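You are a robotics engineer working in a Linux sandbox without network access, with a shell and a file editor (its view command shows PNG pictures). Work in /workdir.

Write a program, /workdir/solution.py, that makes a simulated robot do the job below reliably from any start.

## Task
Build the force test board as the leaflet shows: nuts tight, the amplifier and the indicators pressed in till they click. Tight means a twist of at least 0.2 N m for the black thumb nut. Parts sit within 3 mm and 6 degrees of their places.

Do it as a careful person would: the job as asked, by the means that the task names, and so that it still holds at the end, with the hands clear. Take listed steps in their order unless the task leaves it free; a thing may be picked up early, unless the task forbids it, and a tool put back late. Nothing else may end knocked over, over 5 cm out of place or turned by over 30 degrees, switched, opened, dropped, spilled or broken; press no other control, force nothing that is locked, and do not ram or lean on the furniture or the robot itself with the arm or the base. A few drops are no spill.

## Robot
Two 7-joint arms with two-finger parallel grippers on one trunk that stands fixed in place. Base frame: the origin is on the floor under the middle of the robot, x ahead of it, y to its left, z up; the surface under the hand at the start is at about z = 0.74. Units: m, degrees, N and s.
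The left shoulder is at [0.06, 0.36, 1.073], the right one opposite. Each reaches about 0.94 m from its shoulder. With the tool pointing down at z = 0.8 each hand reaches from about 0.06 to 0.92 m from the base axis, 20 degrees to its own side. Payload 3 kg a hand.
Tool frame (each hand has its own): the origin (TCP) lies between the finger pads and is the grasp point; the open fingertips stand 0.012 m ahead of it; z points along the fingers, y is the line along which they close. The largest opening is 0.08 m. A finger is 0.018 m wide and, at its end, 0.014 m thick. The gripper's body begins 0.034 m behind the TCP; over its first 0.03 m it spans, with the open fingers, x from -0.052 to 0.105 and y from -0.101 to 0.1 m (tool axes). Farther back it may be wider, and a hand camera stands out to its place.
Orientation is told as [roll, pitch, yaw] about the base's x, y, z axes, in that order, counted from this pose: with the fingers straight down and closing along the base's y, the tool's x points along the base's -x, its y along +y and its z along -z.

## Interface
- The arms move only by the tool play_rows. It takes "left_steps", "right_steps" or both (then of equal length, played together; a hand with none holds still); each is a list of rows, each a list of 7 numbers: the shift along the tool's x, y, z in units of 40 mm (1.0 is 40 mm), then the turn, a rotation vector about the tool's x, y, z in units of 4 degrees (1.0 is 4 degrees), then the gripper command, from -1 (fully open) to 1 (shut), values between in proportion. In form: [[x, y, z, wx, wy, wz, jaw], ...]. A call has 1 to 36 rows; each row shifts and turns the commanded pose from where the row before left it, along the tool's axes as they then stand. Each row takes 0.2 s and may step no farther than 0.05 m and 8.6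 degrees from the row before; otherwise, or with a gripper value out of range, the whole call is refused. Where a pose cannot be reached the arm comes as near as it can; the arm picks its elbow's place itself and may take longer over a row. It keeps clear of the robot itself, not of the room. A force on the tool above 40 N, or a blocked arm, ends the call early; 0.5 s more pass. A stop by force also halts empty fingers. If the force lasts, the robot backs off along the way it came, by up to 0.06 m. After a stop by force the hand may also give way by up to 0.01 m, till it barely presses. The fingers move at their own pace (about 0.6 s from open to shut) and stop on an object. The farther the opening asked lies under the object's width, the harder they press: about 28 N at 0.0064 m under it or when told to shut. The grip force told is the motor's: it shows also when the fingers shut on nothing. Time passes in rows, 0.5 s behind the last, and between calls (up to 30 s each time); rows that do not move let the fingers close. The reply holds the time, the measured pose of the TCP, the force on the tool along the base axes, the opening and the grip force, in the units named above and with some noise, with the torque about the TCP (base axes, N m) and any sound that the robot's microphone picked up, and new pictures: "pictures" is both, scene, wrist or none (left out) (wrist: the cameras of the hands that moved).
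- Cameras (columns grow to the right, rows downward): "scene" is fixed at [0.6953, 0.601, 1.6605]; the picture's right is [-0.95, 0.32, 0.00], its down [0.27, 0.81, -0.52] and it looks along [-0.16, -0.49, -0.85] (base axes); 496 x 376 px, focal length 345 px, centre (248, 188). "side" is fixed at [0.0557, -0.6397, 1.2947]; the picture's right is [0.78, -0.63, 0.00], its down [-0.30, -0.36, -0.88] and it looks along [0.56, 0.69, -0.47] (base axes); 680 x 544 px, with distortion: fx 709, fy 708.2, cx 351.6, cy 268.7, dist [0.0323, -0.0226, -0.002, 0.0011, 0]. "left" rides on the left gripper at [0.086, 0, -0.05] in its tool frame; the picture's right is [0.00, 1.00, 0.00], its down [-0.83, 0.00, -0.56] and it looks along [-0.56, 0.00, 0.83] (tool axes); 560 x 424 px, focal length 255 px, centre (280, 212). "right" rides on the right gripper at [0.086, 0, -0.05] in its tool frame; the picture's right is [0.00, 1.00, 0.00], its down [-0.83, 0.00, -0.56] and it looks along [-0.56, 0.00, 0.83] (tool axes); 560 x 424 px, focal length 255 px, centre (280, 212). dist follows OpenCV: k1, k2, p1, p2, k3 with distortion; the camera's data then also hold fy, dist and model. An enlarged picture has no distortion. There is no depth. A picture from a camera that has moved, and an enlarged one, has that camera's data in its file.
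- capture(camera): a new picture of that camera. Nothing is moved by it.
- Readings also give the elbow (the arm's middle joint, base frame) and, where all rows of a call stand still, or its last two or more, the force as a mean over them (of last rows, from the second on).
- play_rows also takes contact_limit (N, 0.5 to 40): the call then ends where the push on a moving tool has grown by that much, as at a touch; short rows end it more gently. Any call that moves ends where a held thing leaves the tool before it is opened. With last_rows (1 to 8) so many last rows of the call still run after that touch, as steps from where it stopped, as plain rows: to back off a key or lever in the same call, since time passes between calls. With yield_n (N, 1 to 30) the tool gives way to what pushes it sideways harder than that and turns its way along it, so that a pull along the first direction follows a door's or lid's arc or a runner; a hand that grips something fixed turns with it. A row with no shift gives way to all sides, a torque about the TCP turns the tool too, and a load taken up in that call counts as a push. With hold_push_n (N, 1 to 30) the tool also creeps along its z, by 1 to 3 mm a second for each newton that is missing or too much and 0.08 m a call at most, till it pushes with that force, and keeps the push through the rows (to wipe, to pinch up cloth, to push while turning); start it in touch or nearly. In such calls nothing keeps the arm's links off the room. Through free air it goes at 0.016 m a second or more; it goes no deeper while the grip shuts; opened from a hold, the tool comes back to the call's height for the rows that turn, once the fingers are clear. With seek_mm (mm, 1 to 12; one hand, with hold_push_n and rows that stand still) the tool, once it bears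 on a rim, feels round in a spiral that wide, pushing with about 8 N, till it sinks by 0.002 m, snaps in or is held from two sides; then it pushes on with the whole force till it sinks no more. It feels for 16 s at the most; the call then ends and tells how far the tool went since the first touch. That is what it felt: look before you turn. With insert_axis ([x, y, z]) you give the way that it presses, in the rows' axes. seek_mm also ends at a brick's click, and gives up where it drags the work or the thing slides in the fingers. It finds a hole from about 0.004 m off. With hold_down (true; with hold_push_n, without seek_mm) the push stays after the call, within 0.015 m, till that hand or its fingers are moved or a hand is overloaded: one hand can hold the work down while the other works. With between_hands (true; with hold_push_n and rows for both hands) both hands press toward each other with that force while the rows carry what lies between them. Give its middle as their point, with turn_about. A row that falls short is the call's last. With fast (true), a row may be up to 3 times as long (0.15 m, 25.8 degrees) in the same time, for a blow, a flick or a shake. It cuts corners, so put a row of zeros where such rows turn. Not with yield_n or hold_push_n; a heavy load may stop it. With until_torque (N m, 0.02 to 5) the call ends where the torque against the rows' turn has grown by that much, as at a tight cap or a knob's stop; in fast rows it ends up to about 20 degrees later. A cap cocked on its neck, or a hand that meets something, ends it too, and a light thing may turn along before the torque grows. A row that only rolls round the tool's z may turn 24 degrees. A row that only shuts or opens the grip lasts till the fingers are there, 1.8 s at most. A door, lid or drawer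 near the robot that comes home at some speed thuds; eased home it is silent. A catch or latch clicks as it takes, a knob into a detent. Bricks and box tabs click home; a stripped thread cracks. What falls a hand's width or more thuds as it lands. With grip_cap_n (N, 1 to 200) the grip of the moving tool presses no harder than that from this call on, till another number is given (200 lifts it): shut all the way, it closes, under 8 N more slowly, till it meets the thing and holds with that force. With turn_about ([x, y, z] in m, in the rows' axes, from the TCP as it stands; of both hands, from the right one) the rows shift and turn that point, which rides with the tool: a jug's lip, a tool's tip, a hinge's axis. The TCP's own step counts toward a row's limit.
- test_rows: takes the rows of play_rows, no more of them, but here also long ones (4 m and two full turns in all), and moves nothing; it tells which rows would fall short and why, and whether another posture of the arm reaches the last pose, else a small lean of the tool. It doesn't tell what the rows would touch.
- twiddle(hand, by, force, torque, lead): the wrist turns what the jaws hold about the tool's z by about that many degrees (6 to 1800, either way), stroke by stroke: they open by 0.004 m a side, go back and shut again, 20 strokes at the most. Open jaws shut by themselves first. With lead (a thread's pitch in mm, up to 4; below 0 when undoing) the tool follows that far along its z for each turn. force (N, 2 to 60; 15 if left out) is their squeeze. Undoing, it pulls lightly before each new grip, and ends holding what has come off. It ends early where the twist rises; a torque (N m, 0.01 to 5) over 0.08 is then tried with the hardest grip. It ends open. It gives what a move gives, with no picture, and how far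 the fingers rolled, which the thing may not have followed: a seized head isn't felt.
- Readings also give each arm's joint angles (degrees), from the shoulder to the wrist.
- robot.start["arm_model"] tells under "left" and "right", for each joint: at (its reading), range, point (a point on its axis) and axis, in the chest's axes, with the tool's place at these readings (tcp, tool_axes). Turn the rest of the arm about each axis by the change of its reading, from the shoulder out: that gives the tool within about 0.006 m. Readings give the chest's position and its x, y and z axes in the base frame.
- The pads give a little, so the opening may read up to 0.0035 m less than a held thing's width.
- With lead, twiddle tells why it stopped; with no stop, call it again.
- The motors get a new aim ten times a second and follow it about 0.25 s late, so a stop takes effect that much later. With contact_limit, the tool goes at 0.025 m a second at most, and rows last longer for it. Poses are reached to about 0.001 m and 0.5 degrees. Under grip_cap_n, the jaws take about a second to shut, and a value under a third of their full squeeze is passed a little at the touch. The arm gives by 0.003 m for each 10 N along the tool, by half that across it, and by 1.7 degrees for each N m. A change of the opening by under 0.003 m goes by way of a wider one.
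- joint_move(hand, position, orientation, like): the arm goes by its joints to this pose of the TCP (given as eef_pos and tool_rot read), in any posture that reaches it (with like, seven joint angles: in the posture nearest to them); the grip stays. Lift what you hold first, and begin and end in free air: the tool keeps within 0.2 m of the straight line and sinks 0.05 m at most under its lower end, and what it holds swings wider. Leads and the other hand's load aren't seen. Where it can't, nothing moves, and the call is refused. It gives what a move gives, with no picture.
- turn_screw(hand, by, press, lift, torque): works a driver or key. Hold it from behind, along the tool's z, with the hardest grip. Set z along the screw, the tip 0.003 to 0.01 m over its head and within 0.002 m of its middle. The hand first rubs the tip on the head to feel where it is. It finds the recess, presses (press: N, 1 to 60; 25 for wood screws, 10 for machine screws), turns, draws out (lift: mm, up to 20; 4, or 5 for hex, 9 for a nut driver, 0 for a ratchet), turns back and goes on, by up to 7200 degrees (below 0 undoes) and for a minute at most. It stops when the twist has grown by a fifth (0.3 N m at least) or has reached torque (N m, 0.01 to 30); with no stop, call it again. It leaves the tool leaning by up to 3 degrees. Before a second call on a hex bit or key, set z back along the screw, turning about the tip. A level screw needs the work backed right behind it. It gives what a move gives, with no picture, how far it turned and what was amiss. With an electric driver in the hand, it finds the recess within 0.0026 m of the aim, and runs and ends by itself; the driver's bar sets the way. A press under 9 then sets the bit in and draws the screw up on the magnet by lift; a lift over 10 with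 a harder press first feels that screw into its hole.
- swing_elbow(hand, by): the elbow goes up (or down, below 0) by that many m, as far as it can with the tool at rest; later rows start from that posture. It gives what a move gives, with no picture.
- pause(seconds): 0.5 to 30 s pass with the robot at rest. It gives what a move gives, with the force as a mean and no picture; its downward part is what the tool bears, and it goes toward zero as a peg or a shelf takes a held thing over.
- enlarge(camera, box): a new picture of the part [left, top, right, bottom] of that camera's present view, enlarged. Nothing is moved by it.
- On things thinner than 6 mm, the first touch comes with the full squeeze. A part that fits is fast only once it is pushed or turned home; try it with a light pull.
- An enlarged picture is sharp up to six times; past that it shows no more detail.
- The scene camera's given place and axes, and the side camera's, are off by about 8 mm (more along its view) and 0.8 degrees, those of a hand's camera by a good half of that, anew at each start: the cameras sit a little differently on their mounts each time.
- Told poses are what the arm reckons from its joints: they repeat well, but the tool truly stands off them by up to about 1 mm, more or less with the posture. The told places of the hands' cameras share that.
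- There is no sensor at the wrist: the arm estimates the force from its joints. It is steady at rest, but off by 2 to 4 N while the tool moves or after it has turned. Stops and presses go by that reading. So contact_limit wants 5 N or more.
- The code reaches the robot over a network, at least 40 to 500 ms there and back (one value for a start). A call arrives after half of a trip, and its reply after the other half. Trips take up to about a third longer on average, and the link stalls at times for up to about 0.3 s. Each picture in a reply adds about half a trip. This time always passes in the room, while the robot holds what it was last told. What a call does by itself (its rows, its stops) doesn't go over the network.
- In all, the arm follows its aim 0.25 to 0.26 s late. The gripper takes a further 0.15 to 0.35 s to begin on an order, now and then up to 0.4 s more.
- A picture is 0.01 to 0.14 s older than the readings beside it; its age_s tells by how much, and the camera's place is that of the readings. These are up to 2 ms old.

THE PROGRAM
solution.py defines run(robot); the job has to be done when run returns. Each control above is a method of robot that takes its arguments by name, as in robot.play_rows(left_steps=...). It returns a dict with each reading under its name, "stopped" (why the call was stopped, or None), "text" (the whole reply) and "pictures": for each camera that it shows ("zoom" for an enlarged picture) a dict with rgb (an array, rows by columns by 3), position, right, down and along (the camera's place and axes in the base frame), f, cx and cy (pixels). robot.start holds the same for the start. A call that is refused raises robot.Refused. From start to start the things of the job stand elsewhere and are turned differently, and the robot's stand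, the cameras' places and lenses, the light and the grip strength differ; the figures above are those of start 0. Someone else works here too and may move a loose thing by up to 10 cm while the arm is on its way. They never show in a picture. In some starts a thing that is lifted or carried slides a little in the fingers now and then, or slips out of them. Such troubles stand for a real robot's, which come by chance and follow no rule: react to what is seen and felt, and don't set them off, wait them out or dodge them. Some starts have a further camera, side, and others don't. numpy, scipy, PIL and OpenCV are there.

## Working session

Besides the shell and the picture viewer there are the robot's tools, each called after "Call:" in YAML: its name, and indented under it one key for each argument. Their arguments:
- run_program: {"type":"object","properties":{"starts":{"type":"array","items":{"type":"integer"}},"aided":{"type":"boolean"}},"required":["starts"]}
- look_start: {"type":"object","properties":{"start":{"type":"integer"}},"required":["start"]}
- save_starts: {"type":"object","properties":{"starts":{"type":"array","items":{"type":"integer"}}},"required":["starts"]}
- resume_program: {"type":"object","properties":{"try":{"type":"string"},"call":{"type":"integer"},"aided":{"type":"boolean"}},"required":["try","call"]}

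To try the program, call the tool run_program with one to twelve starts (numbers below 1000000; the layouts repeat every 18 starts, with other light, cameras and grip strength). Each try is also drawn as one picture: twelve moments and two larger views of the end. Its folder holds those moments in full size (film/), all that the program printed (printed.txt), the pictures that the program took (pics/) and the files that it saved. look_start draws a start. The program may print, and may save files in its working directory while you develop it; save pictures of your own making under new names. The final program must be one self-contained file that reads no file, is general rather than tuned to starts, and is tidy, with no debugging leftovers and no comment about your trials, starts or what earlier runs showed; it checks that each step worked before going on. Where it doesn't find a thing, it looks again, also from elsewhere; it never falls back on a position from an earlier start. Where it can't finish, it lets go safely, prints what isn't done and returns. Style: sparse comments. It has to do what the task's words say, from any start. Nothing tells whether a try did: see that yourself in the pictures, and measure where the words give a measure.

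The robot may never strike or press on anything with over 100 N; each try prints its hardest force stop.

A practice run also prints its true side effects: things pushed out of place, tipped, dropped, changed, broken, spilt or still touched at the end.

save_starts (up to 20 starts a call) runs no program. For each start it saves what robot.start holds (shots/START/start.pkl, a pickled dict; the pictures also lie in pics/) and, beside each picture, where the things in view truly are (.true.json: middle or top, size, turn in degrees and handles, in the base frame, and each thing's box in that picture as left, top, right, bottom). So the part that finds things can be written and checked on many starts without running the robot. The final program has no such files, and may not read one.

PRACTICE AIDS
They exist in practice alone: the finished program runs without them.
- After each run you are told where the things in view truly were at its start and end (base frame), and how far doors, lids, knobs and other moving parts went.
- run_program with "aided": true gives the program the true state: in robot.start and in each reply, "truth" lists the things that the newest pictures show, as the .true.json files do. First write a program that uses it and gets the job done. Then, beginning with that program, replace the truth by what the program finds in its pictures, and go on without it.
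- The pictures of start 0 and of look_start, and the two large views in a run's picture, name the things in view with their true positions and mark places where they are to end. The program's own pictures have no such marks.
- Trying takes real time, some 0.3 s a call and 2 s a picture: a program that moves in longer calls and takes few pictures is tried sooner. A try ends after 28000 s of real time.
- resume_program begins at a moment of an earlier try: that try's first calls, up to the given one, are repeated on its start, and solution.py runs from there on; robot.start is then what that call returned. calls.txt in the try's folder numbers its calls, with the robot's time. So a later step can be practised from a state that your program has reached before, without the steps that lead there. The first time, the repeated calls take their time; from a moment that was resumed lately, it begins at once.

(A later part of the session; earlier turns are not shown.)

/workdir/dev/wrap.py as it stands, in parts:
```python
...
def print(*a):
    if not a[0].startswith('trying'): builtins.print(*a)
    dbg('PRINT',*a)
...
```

Call:
run_program:
  starts: [129,130,131,132,133,134,135,136,137,138,139,140]

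```text
start 129: the program ran to its end; ended at 976 s after 525 calls; force stops 0; side effects: none; picture: runs/034_start129/film.png
truly, at the start (base frame, m): rubber damper middle [0.542, 0.353, 0.751], turned -178.0 degrees; load cell middle [0.631, 0.294, 0.758], turned 14.0 degrees; brass spacer middle [0.673, 0.364, 0.754], turned -108.0 degrees; rubber damper middle [0.784, 0.39, 0.755], turned -151.0 degrees; load cell middle [0.537, 0.09, 0.748], turned 38.0 degrees; brass spacer middle [0.76, 0.453, 0.75], turned 135.0 degrees; white lamp panel middle [0.765, 0.055, 0.766], turned -90.0 degrees; black thumb nut middle [0.78, -0.268, 0.757], turned 80.0 degrees; black thumb nut middle [0.809, -0.331, 0.757], turned 65.0 degrees; green amplifier middle [0.589, -0.178, 0.762], turned -86.0 degrees; red indicator middle [0.713, -0.04, 0.761], turned 146.0 degrees; red indicator middle [0.693, -0.223, 0.761], turned -143.0 degrees; green indicator middle [0.672, -0.162, 0.761], turned -99.0 degrees; red indicator middle [0.702, -0.003, 0.761], turned 176.0 degrees; red indicator middle [0.827, -0.179, 0.751], turned -136.0 degrees; force board base middle [0.64, 0.055, 0.786], turned -90.0 degrees
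truly, at the end (base frame, m): rubber damper middle [0.642, 0.152, 0.767], turned -148.0 degrees; load cell middle [0.642, 0.151, 0.78], turned 18.0 degrees; brass spacer middle [0.642, 0.152, 0.792], turned -130.0 degrees; rubber damper middle [0.641, -0.038, 0.767], turned -152.0 degrees; load cell middle [0.64, -0.039, 0.78], turned 67.0 degrees; brass spacer middle [0.641, -0.038, 0.792], turned 37.0 degrees; white lamp panel middle [0.641, 0.057, 0.801], turned -90.0 degrees; black thumb nut middle [0.64, -0.038, 0.812], turned 68.0 degrees; black thumb nut middle [0.641, 0.152, 0.812], turned 3.0 degrees; green amplifier middle [0.641, 0.057, 0.776], turned -90.0 degrees; red indicator middle [0.629, 0.003, 0.809], turned -128.0 degrees; red indicator middle [0.653, 0.03, 0.809], turned -158.0 degrees; green indicator middle [0.629, 0.057, 0.809], turned -90.0 degrees; red indicator middle [0.653, 0.084, 0.809], turned 177.0 degrees; red indicator middle [0.629, 0.111, 0.809], turned -45.0 degrees
heard a pop: pressing the parts home again
the green indicator sits flush after two hard presses, but gave no click
the red indicator sits flush after two hard presses, but gave no click
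the red indicator sits flush after two hard presses, but gave no click
the red indicator sits flush after two hard presses, but gave no click
The board is built.

start 130: the program ran to its end; ended at 1031 s after 507 calls; force stops 0; side effects: none; picture: runs/034_start130/film.png
truly, at the start (base frame, m): rubber damper middle [0.581, 0.217, 0.755], turned -99.0 degrees; load cell middle [0.746, 0.451, 0.756], turned -25.0 degrees; brass spacer middle [0.811, 0.387, 0.754], turned -81.0 degrees; rubber damper middle [0.765, 0.304, 0.755], turned -147.0 degrees; load cell middle [0.579, 0.277, 0.758], turned 170.0 degrees; brass spacer middle [0.597, 0.499, 0.744], turned 104.0 degrees; white lamp panel middle [0.765, 0.055, 0.766], turned -90.0 degrees; black thumb nut middle [0.855, -0.249, 0.747], turned 130.0 degrees; black thumb nut middle [0.71, -0.157, 0.757], turned 146.0 degrees; green amplifier middle [0.639, -0.37, 0.752], turned -167.0 degrees; red indicator middle [0.825, 0.06, 0.751], turned 145.0 degrees; red indicator middle [0.697, -0.213, 0.761], turned 146.0 degrees; green indicator middle [0.557, -0.111, 0.761], turned -156.0 degrees; red indicator middle [0.449, 0.081, 0.747], turned -91.0 degrees; red indicator middle [0.499, -0.321, 0.747], turned 86.0 degrees; force board base middle [0.64, 0.055, 0.786], turned -90.0 degrees
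truly, at the end (base frame, m): rubber damper middle [0.641, 0.151, 0.767], turned -91.0 degrees; load cell middle [0.639, -0.039, 0.78], turned -73.0 degrees; brass spacer middle [0.64, -0.039, 0.792], turned -118.0 degrees; rubber damper middle [0.64, -0.039, 0.767], turned 177.0 degrees; load cell middle [0.641, 0.151, 0.78], turned -178.0 degrees; brass spacer middle [0.641, 0.151, 0.792], turned 78.0 degrees; white lamp panel middle [0.641, 0.055, 0.801], turned -90.0 degrees; black thumb nut middle [0.641, 0.151, 0.812], turned 87.0 degrees; black thumb nut middle [0.639, -0.039, 0.812], turned 111.0 degrees; green amplifier middle [0.64, 0.056, 0.776], turned -91.0 degrees; red indicator middle [0.629, 0.109, 0.809], turned 65.0 degrees; red indicator middle [0.629, 0.001, 0.809], turned -94.0 degrees; green indicator middle [0.629, 0.055, 0.809], turned -120.0 degrees; red indicator middle [0.653, 0.082, 0.809], turned 121.0 degrees; red indicator middle [0.653, 0.028, 0.809], turned 15.0 degrees
The board is built.

start 131: the program ran to its end; ended at 1321 s after 642 calls; force stops 0; side effects: none; picture: runs/034_start131/film.png
truly, at the start (base frame, m): rubber damper middle [0.74, 0.417, 0.755], turned 97.0 degrees; load cell middle [0.64, 0.6, 0.756], turned -152.0 degrees; brass spacer middle [0.819, 0.632, 0.744], turned 30.0 degrees; rubber damper middle [0.568, 0.287, 0.755], turned 91.0 degrees; load cell middle [0.55, 0.451, 0.756], turned -92.0 degrees; brass spacer middle [0.725, 0.198, 0.754], turned -168.0 degrees; white lamp panel middle [0.765, 0.205, 0.766], turned -90.0 degrees; black thumb nut middle [0.531, 0.103, 0.747], turned 44.0 degrees; black thumb nut middle [0.851, -0.178, 0.747], turned 144.0 degrees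; green amplifier middle [0.596, 0.027, 0.762], turned -117.0 degrees; red indicator middle [0.644, -0.235, 0.751], turned 21.0 degrees; red indicator middle [0.596, -0.154, 0.761], turned 172.0 degrees; green indicator middle [0.713, -0.001, 0.761], turned 27.0 degrees; red indicator middle [0.76, -0.108, 0.761], turned -103.0 degrees; red indicator middle [0.609, -0.199, 0.751], turned 45.0 degrees; force board base middle [0.64, 0.205, 0.786], turned -90.0 degrees
truly, at the end (base frame, m): rubber damper middle [0.64, 0.301, 0.767], turned 88.0 degrees; load cell middle [0.639, 0.111, 0.78], turned 24.0 degrees; brass spacer middle [0.639, 0.301, 0.792], turned -63.0 degrees; rubber damper middle [0.64, 0.111, 0.767], turned 60.0 degrees; load cell middle [0.64, 0.301, 0.78], turned -78.0 degrees; brass spacer middle [0.639, 0.111, 0.792], turned -177.0 degrees; white lamp panel middle [0.64, 0.206, 0.801], turned -90.0 degrees; black thumb nut middle [0.639, 0.111, 0.812], turned 10.0 degrees; black thumb nut middle [0.64, 0.301, 0.812], turned 2.0 degrees; green amplifier middle [0.639, 0.206, 0.776], turned -90.0 degrees; red indicator middle [0.652, 0.233, 0.809], turned -33.0 degrees; red indicator middle [0.652, 0.179, 0.809], turned -165.0 degrees; green indicator middle [0.628, 0.206, 0.809], turned 11.0 degrees; red indicator middle [0.628, 0.152, 0.809], turned -115.0 degrees; red indicator middle [0.628, 0.26, 0.809], turned 62.0 degrees
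The board is built.

start 132: the program ran to its end; ended at 1115 s after 484 calls; force stops 0; side effects: none; picture: runs/034_start132/film.png
truly, at the start (base frame, m): rubber damper middle [0.716, 0.208, 0.755], turned 87.0 degrees; load cell middle [0.679, 0.368, 0.758], turned -19.0 degrees; brass spacer middle [0.566, 0.411, 0.754], turned -39.0 degrees; rubber damper middle [0.774, 0.253, 0.755], turned 178.0 degrees; load cell middle [0.743, 0.515, 0.748], turned -99.0 degrees; brass spacer middle [0.531, 0.167, 0.744], turned -128.0 degrees; white lamp panel middle [0.765, 0.105, 0.766], turned -90.0 degrees; black thumb nut middle [0.531, -0.006, 0.747], turned 29.0 degrees; black thumb nut middle [0.781, -0.331, 0.747], turned 122.0 degrees; green amplifier middle [0.553, -0.159, 0.757], turned 12.0 degrees; red indicator middle [0.795, -0.227, 0.761], turned 134.0 degrees; red indicator middle [0.65, -0.317, 0.751], turned -57.0 degrees; green indicator middle [0.829, -0.157, 0.751], turned 133.0 degrees; red indicator middle [0.847, 0.091, 0.751], turned 35.0 degrees; red indicator middle [0.736, -0.256, 0.761], turned -38.0 degrees; force board base middle [0.64, 0.105, 0.786], turned -90.0 degrees
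truly, at the end (base frame, m): rubber damper middle [0.639, 0.011, 0.767], turned 100.0 degrees; load cell middle [0.641, 0.201, 0.78], turned -9.0 degrees; brass spacer middle [0.641, 0.201, 0.792], turned -52.0 degrees; rubber damper middle [0.641, 0.201, 0.767], turned -177.0 degrees; load cell middle [0.64, 0.011, 0.78], turned -145.0 degrees; brass spacer middle [0.64, 0.011, 0.792], turned -125.0 degrees; white lamp panel middle [0.64, 0.105, 0.801], turned -91.0 degrees; black thumb nut middle [0.639, 0.011, 0.812], turned 13.0 degrees; black thumb nut middle [0.641, 0.201, 0.812], turned -158.0 degrees; green amplifier middle [0.64, 0.106, 0.776], turned -90.0 degrees; red indicator middle [0.653, 0.132, 0.809], turned 140.0 degrees; red indicator middle [0.629, 0.159, 0.809], turned 93.0 degrees; green indicator middle [0.628, 0.105, 0.809], turned 109.0 degrees; red indicator middle [0.627, 0.051, 0.809], turned 66.0 degrees; red indicator middle [0.652, 0.078, 0.809], turned -22.0 degrees
The board is built.

start 133: the program ran to its end; ended at 1189 s after 563 calls; force stops 0; side effects: none; picture: runs/034_start133/film.png
truly, at the start (base frame, m): rubber damper middle [0.564, 0.523, 0.755], turned 165.0 degrees; load cell middle [0.637, 0.403, 0.758], turned 132.0 degrees; brass spacer middle [0.494, 0.359, 0.752], turned -93.0 degrees; rubber damper middle [0.494, 0.422, 0.751], turned 129.0 degrees; load cell middle [0.721, 0.54, 0.758], turned -23.0 degrees; brass spacer middle [0.839, 0.503, 0.744], turned 105.0 degrees; white lamp panel middle [0.715, 0.155, 0.766], turned -90.0 degrees; black thumb nut middle [0.614, -0.227, 0.757], turned 90.0 degrees; black thumb nut middle [0.517, -0.122, 0.757], turned -131.0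 degrees; green amplifier middle [0.758, -0.064, 0.758], turned -1.0 degrees; red indicator middle [0.627, -0.069, 0.761], turned -134.0 degrees; red indicator middle [0.784, -0.138, 0.751], turned 130.0 degrees; green indicator middle [0.78, 0.008, 0.747], turned 143.0 degrees; red indicator middle [0.724, -0.249, 0.751], turned 18.0 degrees; red indicator middle [0.635, -0.279, 0.751], turned 46.0 degrees; force board base middle [0.59, 0.155, 0.786], turned -90.0 degrees
truly, at the end (base frame, m): rubber damper middle [0.59, 0.061, 0.767], turned 116.0 degrees; load cell middle [0.59, 0.061, 0.78], turned 137.0 degrees; brass spacer middle [0.59, 0.061, 0.792], turned 116.0 degrees; rubber damper middle [0.591, 0.251, 0.767], turned 115.0 degrees; load cell middle [0.592, 0.25, 0.78], turned -67.0 degrees; brass spacer middle [0.592, 0.25, 0.792], turned 53.0 degrees; white lamp panel middle [0.591, 0.156, 0.801], turned -90.0 degrees; black thumb nut middle [0.591, 0.251, 0.812], turned 144.0 degrees; black thumb nut middle [0.59, 0.061, 0.812], turned -180.0 degrees; green amplifier middle [0.591, 0.156, 0.776], turned -90.0 degrees; red indicator middle [0.603, 0.129, 0.809], turned -110.0 degrees; red indicator middle [0.579, 0.21, 0.809], turned -138.0 degrees; green indicator middle [0.579, 0.156, 0.809], turned -162.0 degrees; red indicator middle [0.579, 0.102, 0.809], turned 38.0 degrees; red indicator middle [0.603, 0.183, 0.809], turned 118.0 degrees
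heard a pop: pressing the parts home again
the green indicator sits flush after two hard presses, but gave no click
the red indicator sits flush after two hard presses, but gave no click
the red indicator sits flush after two hard presses, but gave no click
the red indicator sits flush after two hard presses, but gave no click
The board is built.

start 134: the program ran to its end; ended at 1284 s after 585 calls; force stops 1, the hardest at 40 N; side effects: none; picture: runs/034_start134/film.png
truly, at the start (base frame, m): rubber damper middle [0.759, 0.333, 0.755], turned 34.0 degrees; load cell middle [0.668, 0.503, 0.755], turned -115.0 degrees; brass spacer middle [0.644, 0.434, 0.754], turned 41.0 degrees; rubber damper middle [0.668, 0.147, 0.755], turned 1.0 degrees; load cell middle [0.643, 0.385, 0.758], turned 177.0 degrees; brass spacer middle [0.556, 0.267, 0.754], turned -11.0 degrees; white lamp panel middle [0.715, 0.105, 0.766], turned -90.0 degrees; black thumb nut middle [0.779, -0.296, 0.747], turned -161.0 degrees; black thumb nut middle [0.626, -0.135, 0.757], turned -179.0 degrees; green amplifier middle [0.512, -0.068, 0.762], turned 60.0 degrees; red indicator middle [0.637, -0.087, 0.761], turned -89.0 degrees; red indicator middle [0.689, -0.336, 0.747], turned -152.0 degrees; green indicator middle [0.633, -0.332, 0.751], turned 14.0 degrees; red indicator middle [0.529, 0.094, 0.761], turned 168.0 degrees; red indicator middle [0.538, -0.279, 0.761], turned -92.0 degrees; force board base middle [0.59, 0.105, 0.786], turned -90.0 degrees
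truly, at the end (base frame, m): rubber damper middle [0.59, 0.011, 0.767], turned 49.0 degrees; load cell middle [0.592, 0.2, 0.78], turned -112.0 degrees; brass spacer middle [0.591, 0.2, 0.792], turned 47.0 degrees; rubber damper middle [0.591, 0.201, 0.767], turned -11.0 degrees; load cell middle [0.591, 0.011, 0.78], turned 169.0 degrees; brass spacer middle [0.591, 0.01, 0.792], turned -78.0 degrees; white lamp panel middle [0.591, 0.107, 0.801], turned -90.0 degrees; black thumb nut middle [0.591, 0.201, 0.812], turned 163.0 degrees; black thumb nut middle [0.59, 0.011, 0.812], turned 127.0 degrees; green amplifier middle [0.591, 0.106, 0.776], turned 90.0 degrees; red indicator middle [0.579, 0.053, 0.809], turned -111.0 degrees; red indicator middle [0.603, 0.079, 0.809], turned 111.0 degrees; green indicator middle [0.579, 0.107, 0.809], turned 104.0 degrees; red indicator middle [0.58, 0.161, 0.809], turned -106.0 degrees; red indicator middle [0.603, 0.133, 0.809], turned -57.0 degrees
heard a pop: pressing the parts home again
the red indicator sits flush after two hard presses, but gave no click
the red indicator sits flush after two hard presses, but gave no click
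the green indicator sits flush after two hard presses, but gave no click
the red indicator sits flush after two hard presses, but gave no click
The board is built.

start 135: the program ran to its end; ended at 815 s after 431 calls; force stops 0; side effects: none; picture: runs/034_start135/film.png
truly, at the start (base frame, m): rubber damper middle [0.479, 0.346, 0.745], turned 70.0 degrees; load cell middle [0.764, 0.344, 0.758], turned 40.0 degrees; brass spacer middle [0.463, 0.219, 0.744], turned -7.0 degrees; rubber damper middle [0.687, 0.448, 0.754], turned 74.0 degrees; load cell middle [0.761, 0.44, 0.758], turned -85.0 degrees; brass spacer middle [0.604, 0.331, 0.754], turned 83.0 degrees; white lamp panel middle [0.715, 0.055, 0.766], turned -90.0 degrees; black thumb nut middle [0.494, -0.314, 0.75], turned -24.0 degrees; black thumb nut middle [0.645, -0.179, 0.757], turned 149.0 degrees; green amplifier middle [0.478, -0.188, 0.752], turned 47.0 degrees; red indicator middle [0.492, 0.078, 0.751], turned 162.0 degrees; red indicator middle [0.609, -0.128, 0.761], turned 19.0 degrees; green indicator middle [0.584, -0.33, 0.761], turned 156.0 degrees; red indicator middle [0.551, -0.168, 0.761], turned -99.0 degrees; red indicator middle [0.586, -0.296, 0.761], turned 40.0 degrees; force board base middle [0.59, 0.055, 0.786], turned -90.0 degrees
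truly, at the end (base frame, m): rubber damper middle [0.591, 0.15, 0.767], turned 62.0 degrees; load cell middle [0.59, -0.041, 0.78], turned 68.0 degrees; brass spacer middle [0.589, -0.04, 0.792], turned -4.0 degrees; rubber damper middle [0.59, -0.04, 0.767], turned 31.0 degrees; load cell middle [0.592, 0.15, 0.78], turned -107.0 degrees; brass spacer middle [0.591, 0.15, 0.792], turned 73.0 degrees; white lamp panel middle [0.59, 0.055, 0.801], turned -91.0 degrees; black thumb nut middle [0.591, 0.15, 0.812], turned -140.0 degrees; black thumb nut middle [0.589, -0.04, 0.812], turned 119.0 degrees; green amplifier middle [0.59, 0.055, 0.776], turned 90.0 degrees; red indicator middle [0.579, 0.109, 0.809], turned 94.0 degrees; red indicator middle [0.602, 0.028, 0.809], turned 46.0 degrees; green indicator middle [0.578, 0.055, 0.809], turned -142.0 degrees; red indicator middle [0.603, 0.082, 0.809], turned -123.0 degrees; red indicator middle [0.578, 0.001, 0.809], turned 40.0 degrees
The board is built.

start 136: the program ran to its end; ended at 903 s after 512 calls; force stops 0; side effects: none; picture: runs/034_start136/film.png
truly, at the start (base frame, m): rubber damper middle [0.75, 0.179, 0.755], turned 44.0 degrees; load cell middle [0.65, 0.407, 0.754], turned -119.0 degrees; brass spacer middle [0.692, 0.179, 0.754], turned -144.0 degrees; rubber damper middle [0.499, 0.359, 0.753], turned -83.0 degrees; load cell middle [0.712, 0.309, 0.758], turned 143.0 degrees; brass spacer middle [0.578, 0.382, 0.754], turned 165.0 degrees; white lamp panel middle [0.715, 0.005, 0.766], turned -90.0 degrees; black thumb nut middle [0.733, -0.221, 0.757], turned 12.0 degrees; black thumb nut middle [0.566, -0.235, 0.757], turned -17.0 degrees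; green amplifier middle [0.67, -0.256, 0.762], turned 87.0 degrees; red indicator middle [0.777, -0.351, 0.751], turned -28.0 degrees; red indicator middle [0.659, -0.405, 0.751], turned 46.0 degrees; green indicator middle [0.395, -0.337, 0.747], turned -79.0 degrees; red indicator middle [0.649, -0.11, 0.761], turned 0.0 degrees; red indicator middle [0.734, -0.349, 0.761], turned -76.0 degrees; force board base middle [0.59, 0.005, 0.786], turned -90.0 degrees
truly, at the end (base frame, m): rubber damper middle [0.592, 0.101, 0.767], turned 35.0 degrees; load cell middle [0.59, -0.088, 0.78], turned 167.0 degrees; brass spacer middle [0.591, -0.088, 0.792], turned 121.0 degrees; rubber damper middle [0.59, -0.089, 0.767], turned -26.0 degrees; load cell middle [0.592, 0.101, 0.78], turned 142.0 degrees; brass spacer middle [0.592, 0.101, 0.792], turned 134.0 degrees; white lamp panel middle [0.591, 0.007, 0.801], turned -90.0 degrees; black thumb nut middle [0.591, 0.102, 0.812], turned 18.0 degrees; black thumb nut middle [0.59, -0.088, 0.812], turned -35.0 degrees; green amplifier middle [0.591, 0.007, 0.776], turned 90.0 degrees; red indicator middle [0.579, 0.061, 0.809], turned 61.0 degrees; red indicator middle [0.603, 0.034, 0.809], turned 146.0 degrees; green indicator middle [0.579, 0.007, 0.809], turned -18.0 degrees; red indicator middle [0.603, -0.02, 0.809], turned 15.0 degrees; red indicator middle [0.578, -0.047, 0.809], turned -91.0 degrees
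heard a pop: pressing the parts home again
the green indicator sits flush after two hard presses, but gave no click
the red indicator sits flush after two hard presses, but gave no click
the red indicator sits flush after two hard presses, but gave no click
the red indicator sits flush after two hard presses, but gave no click
The board is built.

start 137: the program ran to its end; ended at 1006 s after 482 calls; force stops 0; side effects: none; picture: runs/034_start137/film.png
truly, at the start (base frame, m): rubber damper middle [0.775, 0.372, 0.751], turned 5.0 degrees; load cell middle [0.562, 0.486, 0.758], turned 68.0 degrees; brass spacer middle [0.647, 0.391, 0.754], turned 172.0 degrees; rubber damper middle [0.743, 0.307, 0.755], turned -105.0 degrees; load cell middle [0.516, 0.377, 0.758], turned 75.0 degrees; brass spacer middle [0.666, 0.458, 0.754], turned -179.0 degrees; white lamp panel middle [0.715, 0.105, 0.766], turned -90.0 degrees; black thumb nut middle [0.773, -0.187, 0.752], turned -165.0 degrees; black thumb nut middle [0.755, -0.083, 0.757], turned -141.0 degrees; green amplifier middle [0.489, -0.277, 0.755], turned -62.0 degrees; red indicator middle [0.608, -0.156, 0.761], turned -88.0 degrees; red indicator middle [0.523, -0.063, 0.761], turned -133.0 degrees; green indicator middle [0.575, -0.306, 0.751], turned -63.0 degrees; red indicator middle [0.523, 0.009, 0.761], turned 175.0 degrees; red indicator middle [0.783, -0.24, 0.751], turned 113.0 degrees; force board base middle [0.59, 0.105, 0.786], turned -90.0 degrees
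truly, at the end (base frame, m): rubber damper middle [0.59, 0.201, 0.767], turned -84.0 degrees; load cell middle [0.589, 0.011, 0.78], turned 92.0 degrees; brass spacer middle [0.59, 0.201, 0.792], turned 159.0 degrees; rubber damper middle [0.589, 0.011, 0.767], turned -80.0 degrees; load cell middle [0.59, 0.201, 0.78], turned 68.0 degrees; brass spacer middle [0.59, 0.011, 0.792], turned 47.0 degrees; white lamp panel middle [0.589, 0.107, 0.801], turned -90.0 degrees; black thumb nut middle [0.589, 0.201, 0.812], turned 150.0 degrees; black thumb nut middle [0.589, 0.011, 0.812], turned -147.0 degrees; green amplifier middle [0.589, 0.106, 0.776], turned -90.0 degrees; red indicator middle [0.601, 0.08, 0.809], turned -98.0 degrees; red indicator middle [0.576, 0.053, 0.809], turned 123.0 degrees; green indicator middle [0.577, 0.107, 0.809], turned 5.0 degrees; red indicator middle [0.577, 0.161, 0.809], turned 103.0 degrees; red indicator middle [0.601, 0.134, 0.809], turned 119.0 degrees
The board is built.

start 138: the program ran to its end; ended at 1092 s after 515 calls; force stops 0; side effects: none; picture: runs/034_start138/film.png
truly, at the start (base frame, m): rubber damper middle [0.501, 0.157, 0.753], turned 62.0 degrees; load cell middle [0.515, 0.386, 0.758], turned 46.0 degrees; brass spacer middle [0.66, 0.592, 0.754], turned 172.0 degrees; rubber damper middle [0.429, 0.371, 0.745], turned -65.0 degrees; load cell middle [0.785, 0.506, 0.748], turned 18.0 degrees; brass spacer middle [0.649, 0.515, 0.754], turned 175.0 degrees; white lamp panel middle [0.715, 0.205, 0.766], turned -90.0 degrees; black thumb nut middle [0.547, 0.048, 0.757], turned 75.0 degrees; black thumb nut middle [0.718, -0.221, 0.747], turned -145.0 degrees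; green amplifier middle [0.769, -0.131, 0.757], turned -29.0 degrees; red indicator middle [0.667, 0.098, 0.761], turned -179.0 degrees; red indicator middle [0.527, -0.044, 0.761], turned -173.0 degrees; green indicator middle [0.648, 0.027, 0.761], turned 168.0 degrees; red indicator middle [0.647, -0.144, 0.761], turned -24.0 degrees; red indicator middle [0.624, -0.2, 0.751], turned 86.0 degrees; force board base middle [0.59, 0.205, 0.786], turned -90.0 degrees
truly, at the end (base frame, m): rubber damper middle [0.591, 0.301, 0.767], turned 74.0 degrees; load cell middle [0.59, 0.301, 0.78], turned 25.0 degrees; brass spacer middle [0.591, 0.302, 0.792], turned -133.0 degrees; rubber damper middle [0.589, 0.111, 0.767], turned -37.0 degrees; load cell middle [0.589, 0.111, 0.78], turned -107.0 degrees; brass spacer middle [0.589, 0.111, 0.792], turned -130.0 degrees; white lamp panel middle [0.591, 0.207, 0.801], turned -90.0 degrees; black thumb nut middle [0.589, 0.112, 0.812], turned 51.0 degrees; black thumb nut middle [0.59, 0.302, 0.812], turned -43.0 degrees; green amplifier middle [0.59, 0.207, 0.776], turned 89.0 degrees; red indicator middle [0.603, 0.234, 0.809], turned -164.0 degrees; red indicator middle [0.579, 0.261, 0.809], turned 103.0 degrees; green indicator middle [0.579, 0.207, 0.809], turned 166.0 degrees; red indicator middle [0.602, 0.18, 0.809], turned 8.0 degrees; red indicator middle [0.578, 0.153, 0.809], turned 69.0 degrees
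The board is built.

start 139: the program ran to its end; ended at 975 s after 466 calls; force stops 1, the hardest at 40 N; side effects: none; picture: runs/034_start139/film.png
truly, at the start (base frame, m): rubber damper middle [0.511, 0.355, 0.755], turned -180.0 degrees; load cell middle [0.631, 0.622, 0.748], turned -54.0 degrees; brass spacer middle [0.703, 0.564, 0.754], turned -85.0 degrees; rubber damper middle [0.519, 0.423, 0.755], turned -31.0 degrees; load cell middle [0.761, 0.533, 0.758], turned 72.0 degrees; brass spacer middle [0.659, 0.314, 0.754], turned 72.0 degrees; white lamp panel middle [0.715, 0.205, 0.766], turned -90.0 degrees; black thumb nut middle [0.781, -0.051, 0.747], turned 82.0 degrees; black thumb nut middle [0.663, -0.222, 0.747], turned 23.0 degrees; green amplifier middle [0.477, 0.26, 0.752], turned 22.0 degrees; red indicator middle [0.653, -0.061, 0.761], turned -51.0 degrees; red indicator middle [0.59, -0.232, 0.751], turned 106.0 degrees; green indicator middle [0.538, -0.161, 0.761], turned 135.0 degrees; red indicator middle [0.506, 0.0, 0.761], turned 3.0 degrees; red indicator middle [0.522, -0.213, 0.751], turned -21.0 degrees; force board base middle [0.59, 0.205, 0.786], turned -90.0 degrees
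truly, at the end (base frame, m): rubber damper middle [0.589, 0.11, 0.767], turned 168.0 degrees; load cell middle [0.59, 0.3, 0.78], turned -39.0 degrees; brass spacer middle [0.591, 0.299, 0.792], turned -98.0 degrees; rubber damper middle [0.591, 0.3, 0.767], turned -35.0 degrees; load cell middle [0.59, 0.11, 0.78], turned 103.0 degrees; brass spacer middle [0.589, 0.11, 0.792], turned -20.0 degrees; white lamp panel middle [0.59, 0.205, 0.801], turned -91.0 degrees; black thumb nut middle [0.591, 0.3, 0.812], turned 136.0 degrees; black thumb nut middle [0.589, 0.11, 0.812], turned 48.0 degrees; green amplifier middle [0.59, 0.205, 0.776], turned 90.0 degrees; red indicator middle [0.577, 0.151, 0.809], turned -67.0 degrees; red indicator middle [0.601, 0.178, 0.809], turned 84.0 degrees; green indicator middle [0.578, 0.205, 0.809], turned 161.0 degrees; red indicator middle [0.578, 0.259, 0.809], turned -96.0 degrees; red indicator middle [0.602, 0.232, 0.809], turned -46.0 degrees
The board is built.

start 140: the program ran to its end; ended at 943 s after 492 calls; force stops 0; side effects: none; picture: runs/034_start140/film.png
truly, at the start (base frame, m): rubber damper middle [0.512, -0.016, 0.745], turned 76.0 degrees; load cell middle [0.581, 0.447, 0.758], turned 130.0 degrees; brass spacer middle [0.831, 0.432, 0.744], turned -15.0 degrees; rubber damper middle [0.671, 0.385, 0.755], turned 154.0 degrees; load cell middle [0.536, 0.272, 0.748], turned 71.0 degrees; brass spacer middle [0.67, 0.472, 0.754], turned 103.0 degrees; white lamp panel middle [0.765, 0.105, 0.766], turned -90.0 degrees; black thumb nut middle [0.539, 0.122, 0.747], turned -143.0 degrees; black thumb nut middle [0.639, -0.336, 0.747], turned 86.0 degrees; green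 amplifier middle [0.548, -0.299, 0.752], turned 133.0 degrees; red indicator middle [0.689, -0.252, 0.761], turned 149.0 degrees; red indicator middle [0.712, 0.045, 0.761], turned -9.0 degrees; green indicator middle [0.691, -0.334, 0.751], turned -177.0 degrees; red indicator middle [0.829, -0.239, 0.751], turned 10.0 degrees; red indicator middle [0.797, -0.264, 0.761], turned -2.0 degrees; force board base middle [0.64, 0.105, 0.786], turned -90.0 degrees
truly, at the end (base frame, m): rubber damper middle [0.64, 0.01, 0.767], turned 76.0 degrees; load cell middle [0.639, 0.01, 0.78], turned 156.0 degrees; brass spacer middle [0.639, 0.01, 0.792], turned -103.0 degrees; rubber damper middle [0.641, 0.2, 0.767], turned 144.0 degrees; load cell middle [0.641, 0.2, 0.78], turned 67.0 degrees; brass spacer middle [0.64, 0.2, 0.792], turned 125.0 degrees; white lamp panel middle [0.64, 0.105, 0.801], turned -91.0 degrees; black thumb nut middle [0.639, 0.01, 0.812], turned 167.0 degrees; black thumb nut middle [0.64, 0.2, 0.812], turned 129.0 degrees; green amplifier middle [0.64, 0.105, 0.776], turned -90.0 degrees; red indicator middle [0.652, 0.132, 0.809], turned -1.0 degrees; green indicator middle [0.628, 0.105, 0.809], turned -110.0 degrees; red indicator middle [0.628, 0.159, 0.809], turned 81.0 degrees
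The board is built.
```

```bash
cd /workdir; for s in 129 130 131 132 133 134 135 136 137 138 139 140; do echo "== $s snaps $(grep -c snap runs/034_start$s/log.txt)"; grep -E "PRINT (trying|heard)|UNWIND|passed its limit|left the tool|leant|blocked|CRASH|WRAPERR" runs/034_start$s/log.txt | grep -v "hand was stopped on its way$" | cut -c1-100 | sed 's/PRINT trying again: //; s/ F \[.*\] w/ w/'; done; for s in 129 133 134 136; do echo "== $s"; grep -B3 -A2 "heard: pop" runs/034_start$s/log.txt | cut -c1-125; done
```

```text
== 129 snaps 7
 539.8 the thumb nut isn't where it was seen
 868.6 PRINT heard a pop: pressing the parts home again
== 130 snaps 6
 114.7 the rubber damper isn't where it was seen
 143.5 the amplifier has moved
 825.0  UNWIND left  [-24.2, -41.1, -0.8, 151.2, -0.5, 70.1, -24.6]
 830.9 the red indicator isn't where it was seen
== 131 snaps 6
 114.8 the rubber damper isn't where it was seen
 390.0    > l [683.5 376.2 846.2] w0.0 stopped in row 8 (left hand): the held thi
 411.8 the brass spacer has moved
 631.5 the thumb nut isn't where it was seen
 750.8 the thumb nut isn't home
 758.4 the thumb nut isn't where it was seen
 765.7 the thumb nut isn't where it was seen
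 772.6 the thumb nut isn't where it was seen
 779.9 the thumb nut isn't where it was seen
 793.2 the thumb nut isn't where it was seen
 793.2 no place to look from
 800.9 the rubber damper isn't where it was seen
 813.8 the rubber damper isn't where it was seen
 820.8 the rubber damper isn't where it was seen
1211.9  UNWIND left  [-6.1, -43.1, -16.2, 151.3, -11.7, 70.8, -14.5]
== 132 snaps 6
 271.6 the load cell has moved
 464.6  UNWIND left  [-24.0, -41.2, -1.0, 151.4, -0.5, 69.7, -24.7]
 910.1  UNWIND left  [-24.3, -41.2, -0.7, 151.5, -0.5, 69.5, -24.6]
== 133 snaps 7
 768.4  UNWIND left  [-9.7, -42.3, -13.2, 151.3, -9.2, 70.3, -16.3]
1074.0 PRINT heard a pop: pressing the parts home again
== 134 snaps 7
 585.7    > r [588.8 10.3 818.7] w26.1 stopped in row 4 (right hand): the force o
 638.5 the thumb nut isn't where it was seen
 834.6 the red indicator has moved
1153.3 PRINT heard a pop: pressing the parts home again
== 135 snaps 6
== 136 snaps 7
 802.9 PRINT heard a pop: pressing the parts home again
== 137 snaps 6
 121.9 the amplifier has moved
 222.3 the rubber damper isn't where it was seen
 243.1 the rubber damper isn't where it was seen
 806.0  UNWIND left  [-24.2, -41.2, -0.8, 151.4, -0.3, 69.7, -24.6]
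== 138 snaps 6
 751.6 the green indicator isn't where it was seen
 962.3 the red indicator has moved
 984.7 the red indicator isn't where it was seen
== 139 snaps 6
 534.1    > r [588.8 109.4 819.0] w26.3 stopped in row 6 (right hand): the force o
 924.6  UNWIND left  [-24.2, -41.1, -0.6, 151.3, -0.7, 69.7, -24.3]
== 140 snaps 6
 329.1    > l [638.6 199.7 860.4] w0.0 stopped in row 10 (left hand): the held 
 377.2 the brass spacer isn't where it was seen
== 129
 778.9  lined [652.1 84.0 816.7] tilt0 yaw-0 lift 2.5 i 1
 784.7    > r [651.9 83.8 817.0] F [-1.4, 0.6, 1.6] w12.7 heard: snap
 786.0  let go [651.9 83.8 817.0] w12.7 click True
 787.2    > r [651.9 83.8 817.0] F [0.4, 0.5, 0.5] w21.6 heard: pop
 790.2  board pic[102] s0.83 d[0.0 -0.2 0.0] 0.0deg [-0.1 0.9 -0.9] -0.25
 790.2  gauge red indicator 1 pic[102] s0.71 d[-0.3 0.1 0.8] 0.1deg h 0.8
== 133
 959.5  lined [579.3 98.3 816.4] tilt0 yaw105 lift 2.5 i 3
 965.8    > r [579.3 98.0 816.9] F [-0.8, -0.6, 2.6] w13.1 heard: snap
 967.2  let go [579.3 98.0 816.9] w13.1 click True
 968.6    > r [579.3 97.9 817.3] F [0.0, -1.3, -0.9] w22.1 heard: pop
 971.8  board pic[105] s0.78 d[0.2 1.4 0.1] 0.0deg [0.8 0.5 -0.4] -0.42
 971.8  gauge red indicator 3 pic[105] s0.70 d[0.3 0.3 0.6] 0.1deg h 0.6
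== 134
1139.7  lined [578.8 161.3 816.9] tilt0 yaw-91 lift 2.5 i 0
1148.0    > l [579.0 160.9 816.8] F [0.1, -1.1, 0.2] w12.4 heard: snap
1148.0  let go [579.0 160.9 816.8] w12.4 click True
1149.8    > l [579.0 160.9 816.8] F [0.1, -1.0, 0.4] w21.4 heard: pop
1153.3  board pic[131] s0.60 d[0.2 2.0 0.2] 0.0deg [0.5 1.9 -0.7] -0.59
1153.3  gauge red indicator 0 pic[131] s0.70 d[0.3 -0.2 -0.1] 0.0deg h -0.1
== 136
 715.2  lined [605.2 -21.7 817.9] tilt20 yaw179 lift 3.5 i 2
 720.5    > r [606.3 -21.6 818.9] F [3.8, 0.8, -0.9] w12.6 heard: snap
 721.7  let go [606.3 -21.6 818.9] w12.6 click True
 723.0    > r [606.2 -21.6 819.9] F [-0.2, -0.4, -0.5] w21.6 heard: pop
 726.2  board pic[98] s0.73 d[0.4 -1.4 0.1] 0.0deg [0.6 0.7 -0.9] -0.60
 726.2  gauge red indicator 2 pic[98] s0.68 d[-0.3 0.4 0.9] 0.1deg h 0.9
```

```bash
cd /workdir && awk '$1>712 && $1<900' runs/034_start131/log.txt | grep -v -E " board pic|stock" | cut -c1-170 | head -44; python3 - <<'EOF'
import glob,re,collections
C=collections.Counter(); H=[]
for f in glob.glob('/workdir/runs/03[124]_*/log.txt'):
    ev=[]; on=False
    for l in open(f):
        if 'heard a pop' in l: break
        if ' lined [' in l: ev=[]
        if 'let go' in l: ev.append('grip' if 'click True' in l else 'loose')
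        if l.rstrip().endswith(' press'): ev.append('press')
        if 'heard: pop' in l: ev.append('pop')
        if 'first touch' in l: ev.append('seek')
        m=re.search(r'(DONE|NOT FAST) (amplifier|\w+ indicator)',l)
        if m: C[m.group(2).split()[-1],m.group(1),' '.join(ev)]+=1
for k,v in sorted(C.items()): print(k,v)
EOF
```

```text
 743.3  screwed True  left [-3.8, 23.6, 9.7, 120.3, -6.3, 36.5, 40.3]
 744.7  gauge thumb nut 1 pic[102] s0.39 d[-0.0 -0.0 5.8] 0.1deg h None
 747.7  gauge thumb nut 1 pic[103] s0.39 d[-0.1 0.2 5.4] 0.1deg h None
 750.8  gauge thumb nut 1 pic[104] s0.39 d[-0.1 0.0 5.7] 0.0deg h None
 750.8 NOT FAST thumb nut 1 the thumb nut isn't home
 750.8 PRINT trying again: the thumb nut isn't home
 758.4 INSPECT thumb nut ([266.4 258.2 -6.5] t90 h-87 y93) s0.37 -> rubber damper ([276.8 259.0 -11.0] t69 h-89 y91) s0.23 thumb nut ([276.2 256.9 -10.5] t111 h91 y91) s0
 758.4 PRINT trying again: the thumb nut isn't where it was seen
 765.7 INSPECT thumb nut ([122.3 127.4 5.1] t136 h88 y88) s0.36 -> rubber damper ([133.3 125.1 8.2] t51 h130 y-50) s0.00 thumb nut ([122.2 116.2 6.8] t118 h-91 y-91) s-0.
 765.7 PRINT trying again: the thumb nut isn't where it was seen
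 772.6 INSPECT thumb nut ([241.6 255.1 -6.5] t90 h96 y-83) s0.33 -> rubber damper ([248.1 257.0 -1.3] t90 h-84 y-84) s0.35 thumb nut ([240.7 258.5 -6.5] t90 h-84 y-84) s0
 772.6 PRINT trying again: the thumb nut isn't where it was seen
 779.9 INSPECT thumb nut ([94.2 -100.6 -3.1] t64 h0 y-180) s0.31 -> rubber damper ([93.8 -83.4 -10.2] t76 h-87 y93) s0.00 thumb nut ([103.3 -93.1 -3.9] t26 h-68 y112) s-0
 779.9 PRINT trying again: the thumb nut isn't where it was seen
 793.2 INSPECT thumb nut ([24.7 -487.3 -7.1] t61 h-97 y83) s0.30 -> rubber damper ([33.2 -492.3 -1.4] t73 h-96 y84) s0.26 thumb nut ([35.5 -490.3 -5.9] t66 h-95 y85) s0.2
 793.2 PRINT trying again: the thumb nut isn't where it was seen
 793.2 INSPECT thumb nut ([310.9 203.8 -9.2] t36 h-17 y163) s0.25 -> [] no place to look from
 793.2 PRINT trying again: no place to look from
 800.9 INSPECT rubber damper ([-26.6 -199.8 -2.2] t82 h0 y-180) s0.47 -> rubber damper ([-24.7 -201.1 2.2] t58 h180 y-0) s0.00 thumb nut ([-14.4 -200.9 -2.4] t58 h180 y-0
 800.9 PRINT trying again: the rubber damper isn't where it was seen
 813.8 INSPECT rubber damper ([94.3 -78.0 3.5] t64 h-1 y179) s0.34 -> rubber damper ([112.0 -79.2 6.4] t90 h-92 y88) s0.00 thumb nut ([105.4 -71.8 -1.8] t90 h84 y83) s0.0
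 813.8 PRINT trying again: the rubber damper isn't where it was seen
 820.8 INSPECT rubber damper ([-20.2 131.4 -0.2] t43 h-91 y89) s0.28 -> rubber damper ([-8.7 132.3 -2.0] t73 h-89 y91) s0.11 thumb nut ([-12.2 131.1 -2.0] t63 h-90 y90) s
 820.8 PRINT trying again: the rubber damper isn't where it was seen
 885.3 INSPECT thumb nut ([0.7 94.4 48.0] t0 h16 y175) s0.46 -> rubber damper ([6.0 94.9 47.4] t25 h-164 y16) s0.14 thumb nut ([0.0 93.9 50.1] t180 h-139 y-73) s0.54 rubb
 885.3  plan left w27 pitch-127 at [-6.4 -0.0 9.3] tilt53 yaw64  to ([-159.8 -210.1 -6.5] t90 h-120 y-120) strain 0.0 crowd 0.4
('amplifier', 'DONE', 'grip') 15
('amplifier', 'DONE', 'loose press') 12
('amplifier', 'DONE', 'seek grip') 8
('indicator', 'DONE', 'grip') 16
('indicator', 'DONE', 'grip pop') 4
('indicator', 'DONE', 'loose') 1
('indicator', 'DONE', 'loose press') 137
('indicator', 'DONE', 'pop grip') 3
('indicator', 'DONE', 'seek grip') 5
('indicator', 'DONE', 'seek loose') 1
('indicator', 'DONE', 'seek loose press') 8
```

```bash
cd /workdir && awk '($1>631 && $1<743)||($1>885 && $1<1010)' runs/034_start131/log.txt | grep -v -E " board pic|stock" | cut -c1-210 | head -44; grep -o "885.3 INSPECT.*" runs/034_start131/log.txt | tail -c 40
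```

```text
 631.5 INSPECT thumb nut ([5.3 130.8 -3.9] t45 h-91 y89) s0.41 -> rubber damper ([-3.7 128.8 -2.8] t90 h-91 y-91) s0.30 thumb nut ([-2.1 126.8 -0.6] t90 h89 y-91) s0.26 rubber damper ([-4.9 128.9 -4.7] t90 h-91
 631.5 PRINT trying again: the thumb nut isn't where it was seen
 644.9 INSPECT thumb nut ([210.8 -383.7 -18.1] t13 h-4 y176) s0.38 -> rubber damper ([218.4 -381.7 -19.6] t61 h71 y-109) s0.10 thumb nut ([210.5 -383.3 -18.0] t0 h-35 y48) s0.65 [96, 97, 98] 
 644.9  plan right w27 pitch37 at [-9.2 -0.0 13.6] tilt37 yaw153  to None strain 0.4 crowd 0.1
 655.6  pick pic[99] s0.73 d[-0.3 -0.4 0.0] 0.0deg w25.8 g37 
 660.2  hand pic100 s0.66 moved [-0.4 -0.0 0.6] 0.7deg
 660.2  lined [640.8 299.2 828.7] tilt36 yaw-165 lift 0.5 i 1
 665.7    > r [641.1 299.6 840.6] F [-1.4, 0.2, 1.1] w25.8 stopped in row 7 (right hand): TOUCH
 669.2    > r [640.3 299.0 823.6] F [-2.6, 0.7, 0.5] w25.8 the right tool went since the first touch: [-0.0006, -0.0006, -0.0167] | stopped in row 4 (right hand): it sank and bears again, or is held from two si
 669.2  let go [640.3 299.0 823.6] w25.8 click False
 681.0  gauge thumb nut 1 pic[101] s0.41 d[0.0 -0.1 6.0] 0.1deg h 6.0
 885.3 INSPECT thumb nut ([0.7 94.4 48.0] t0 h16 y175) s0.46 -> rubber damper ([6.0 94.9 47.4] t25 h-164 y16) s0.14 thumb nut ([0.0 93.9 50.1] t180 h-139 y-73) s0.54 rubber damper ([2.3 93.0 54.3] t35 h148 y-32
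 885.3  plan left w27 pitch-127 at [-6.4 -0.0 9.3] tilt53 yaw64  to ([-159.8 -210.1 -6.5] t90 h-120 y-120) strain 0.0 crowd 0.4
 907.2  pick pic[144] s0.78 d[-0.1 -0.3 0.0] 0.0deg w25.8 g37 
 916.5    > l [485.6 3.6 760.3] F [-0.8, 0.1, 0.8] w25.8 stopped in row 3 (left hand): TOUCH
 916.5  let go [485.6 3.6 760.3] w25.8 click False
 923.6 INSPECT thumb nut ([-159.8 -210.1 -5.6] t100 h-120 y-120) s0.90 -> rubber damper ([-150.2 -212.1 -9.3] t90 h-110 y71) s0.29 thumb nut ([-154.7 -209.8 -6.5] t90 h-121 y-118) s0.69 [145, 146] 
 923.6  plan left w27 pitch-49 at [1.5 -0.0 7.3] tilt41 yaw-121  to None strain 0.0 crowd 0.0
 935.0  pick pic[147] s0.65 d[0.4 0.5 0.0] 0.5deg w25.8 g37 
 939.5  hand pic148 s0.63 moved [0.1 0.1 0.3] 0.3deg
 939.5  lined [641.1 304.2 817.9] tilt49 yaw-90 lift 4.5 i 1
 944.8    > l [641.0 304.3 833.7] F [-1.7, 0.4, -2.3] w25.8 stopped in row 6 (left hand): TOUCH
 956.5    > l [639.1 305.1 824.5] F [0.5, -1.0, -1.5] w25.8 the left tool went since the first touch: [-0.0015, 0.0002, -0.0001] | stopped in row 4 (left hand): it sank and bears again, or is held from two side
 956.5  let go [639.1 305.1 824.5] w25.8 click False
 963.8  gauge thumb nut 1 pic[149] s0.69 d[-0.3 0.0 6.7] 0.2deg h 6.7
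] t180 h141 y94) s0.54 [141, 142, 143] 
```

```bash
cd /workdir && python3 dev/show.py r034_start131 c4 96! 97! 98! 99! && python3 -c "
import cv2; a=cv2.imread('/workdir/tmp/m.png'); cv2.imwrite('/workdir/tmp/m.png',cv2.resize(a,None,fx=.7,fy=.7,interpolation=cv2.INTER_AREA))"
```

```text
(no output)
```

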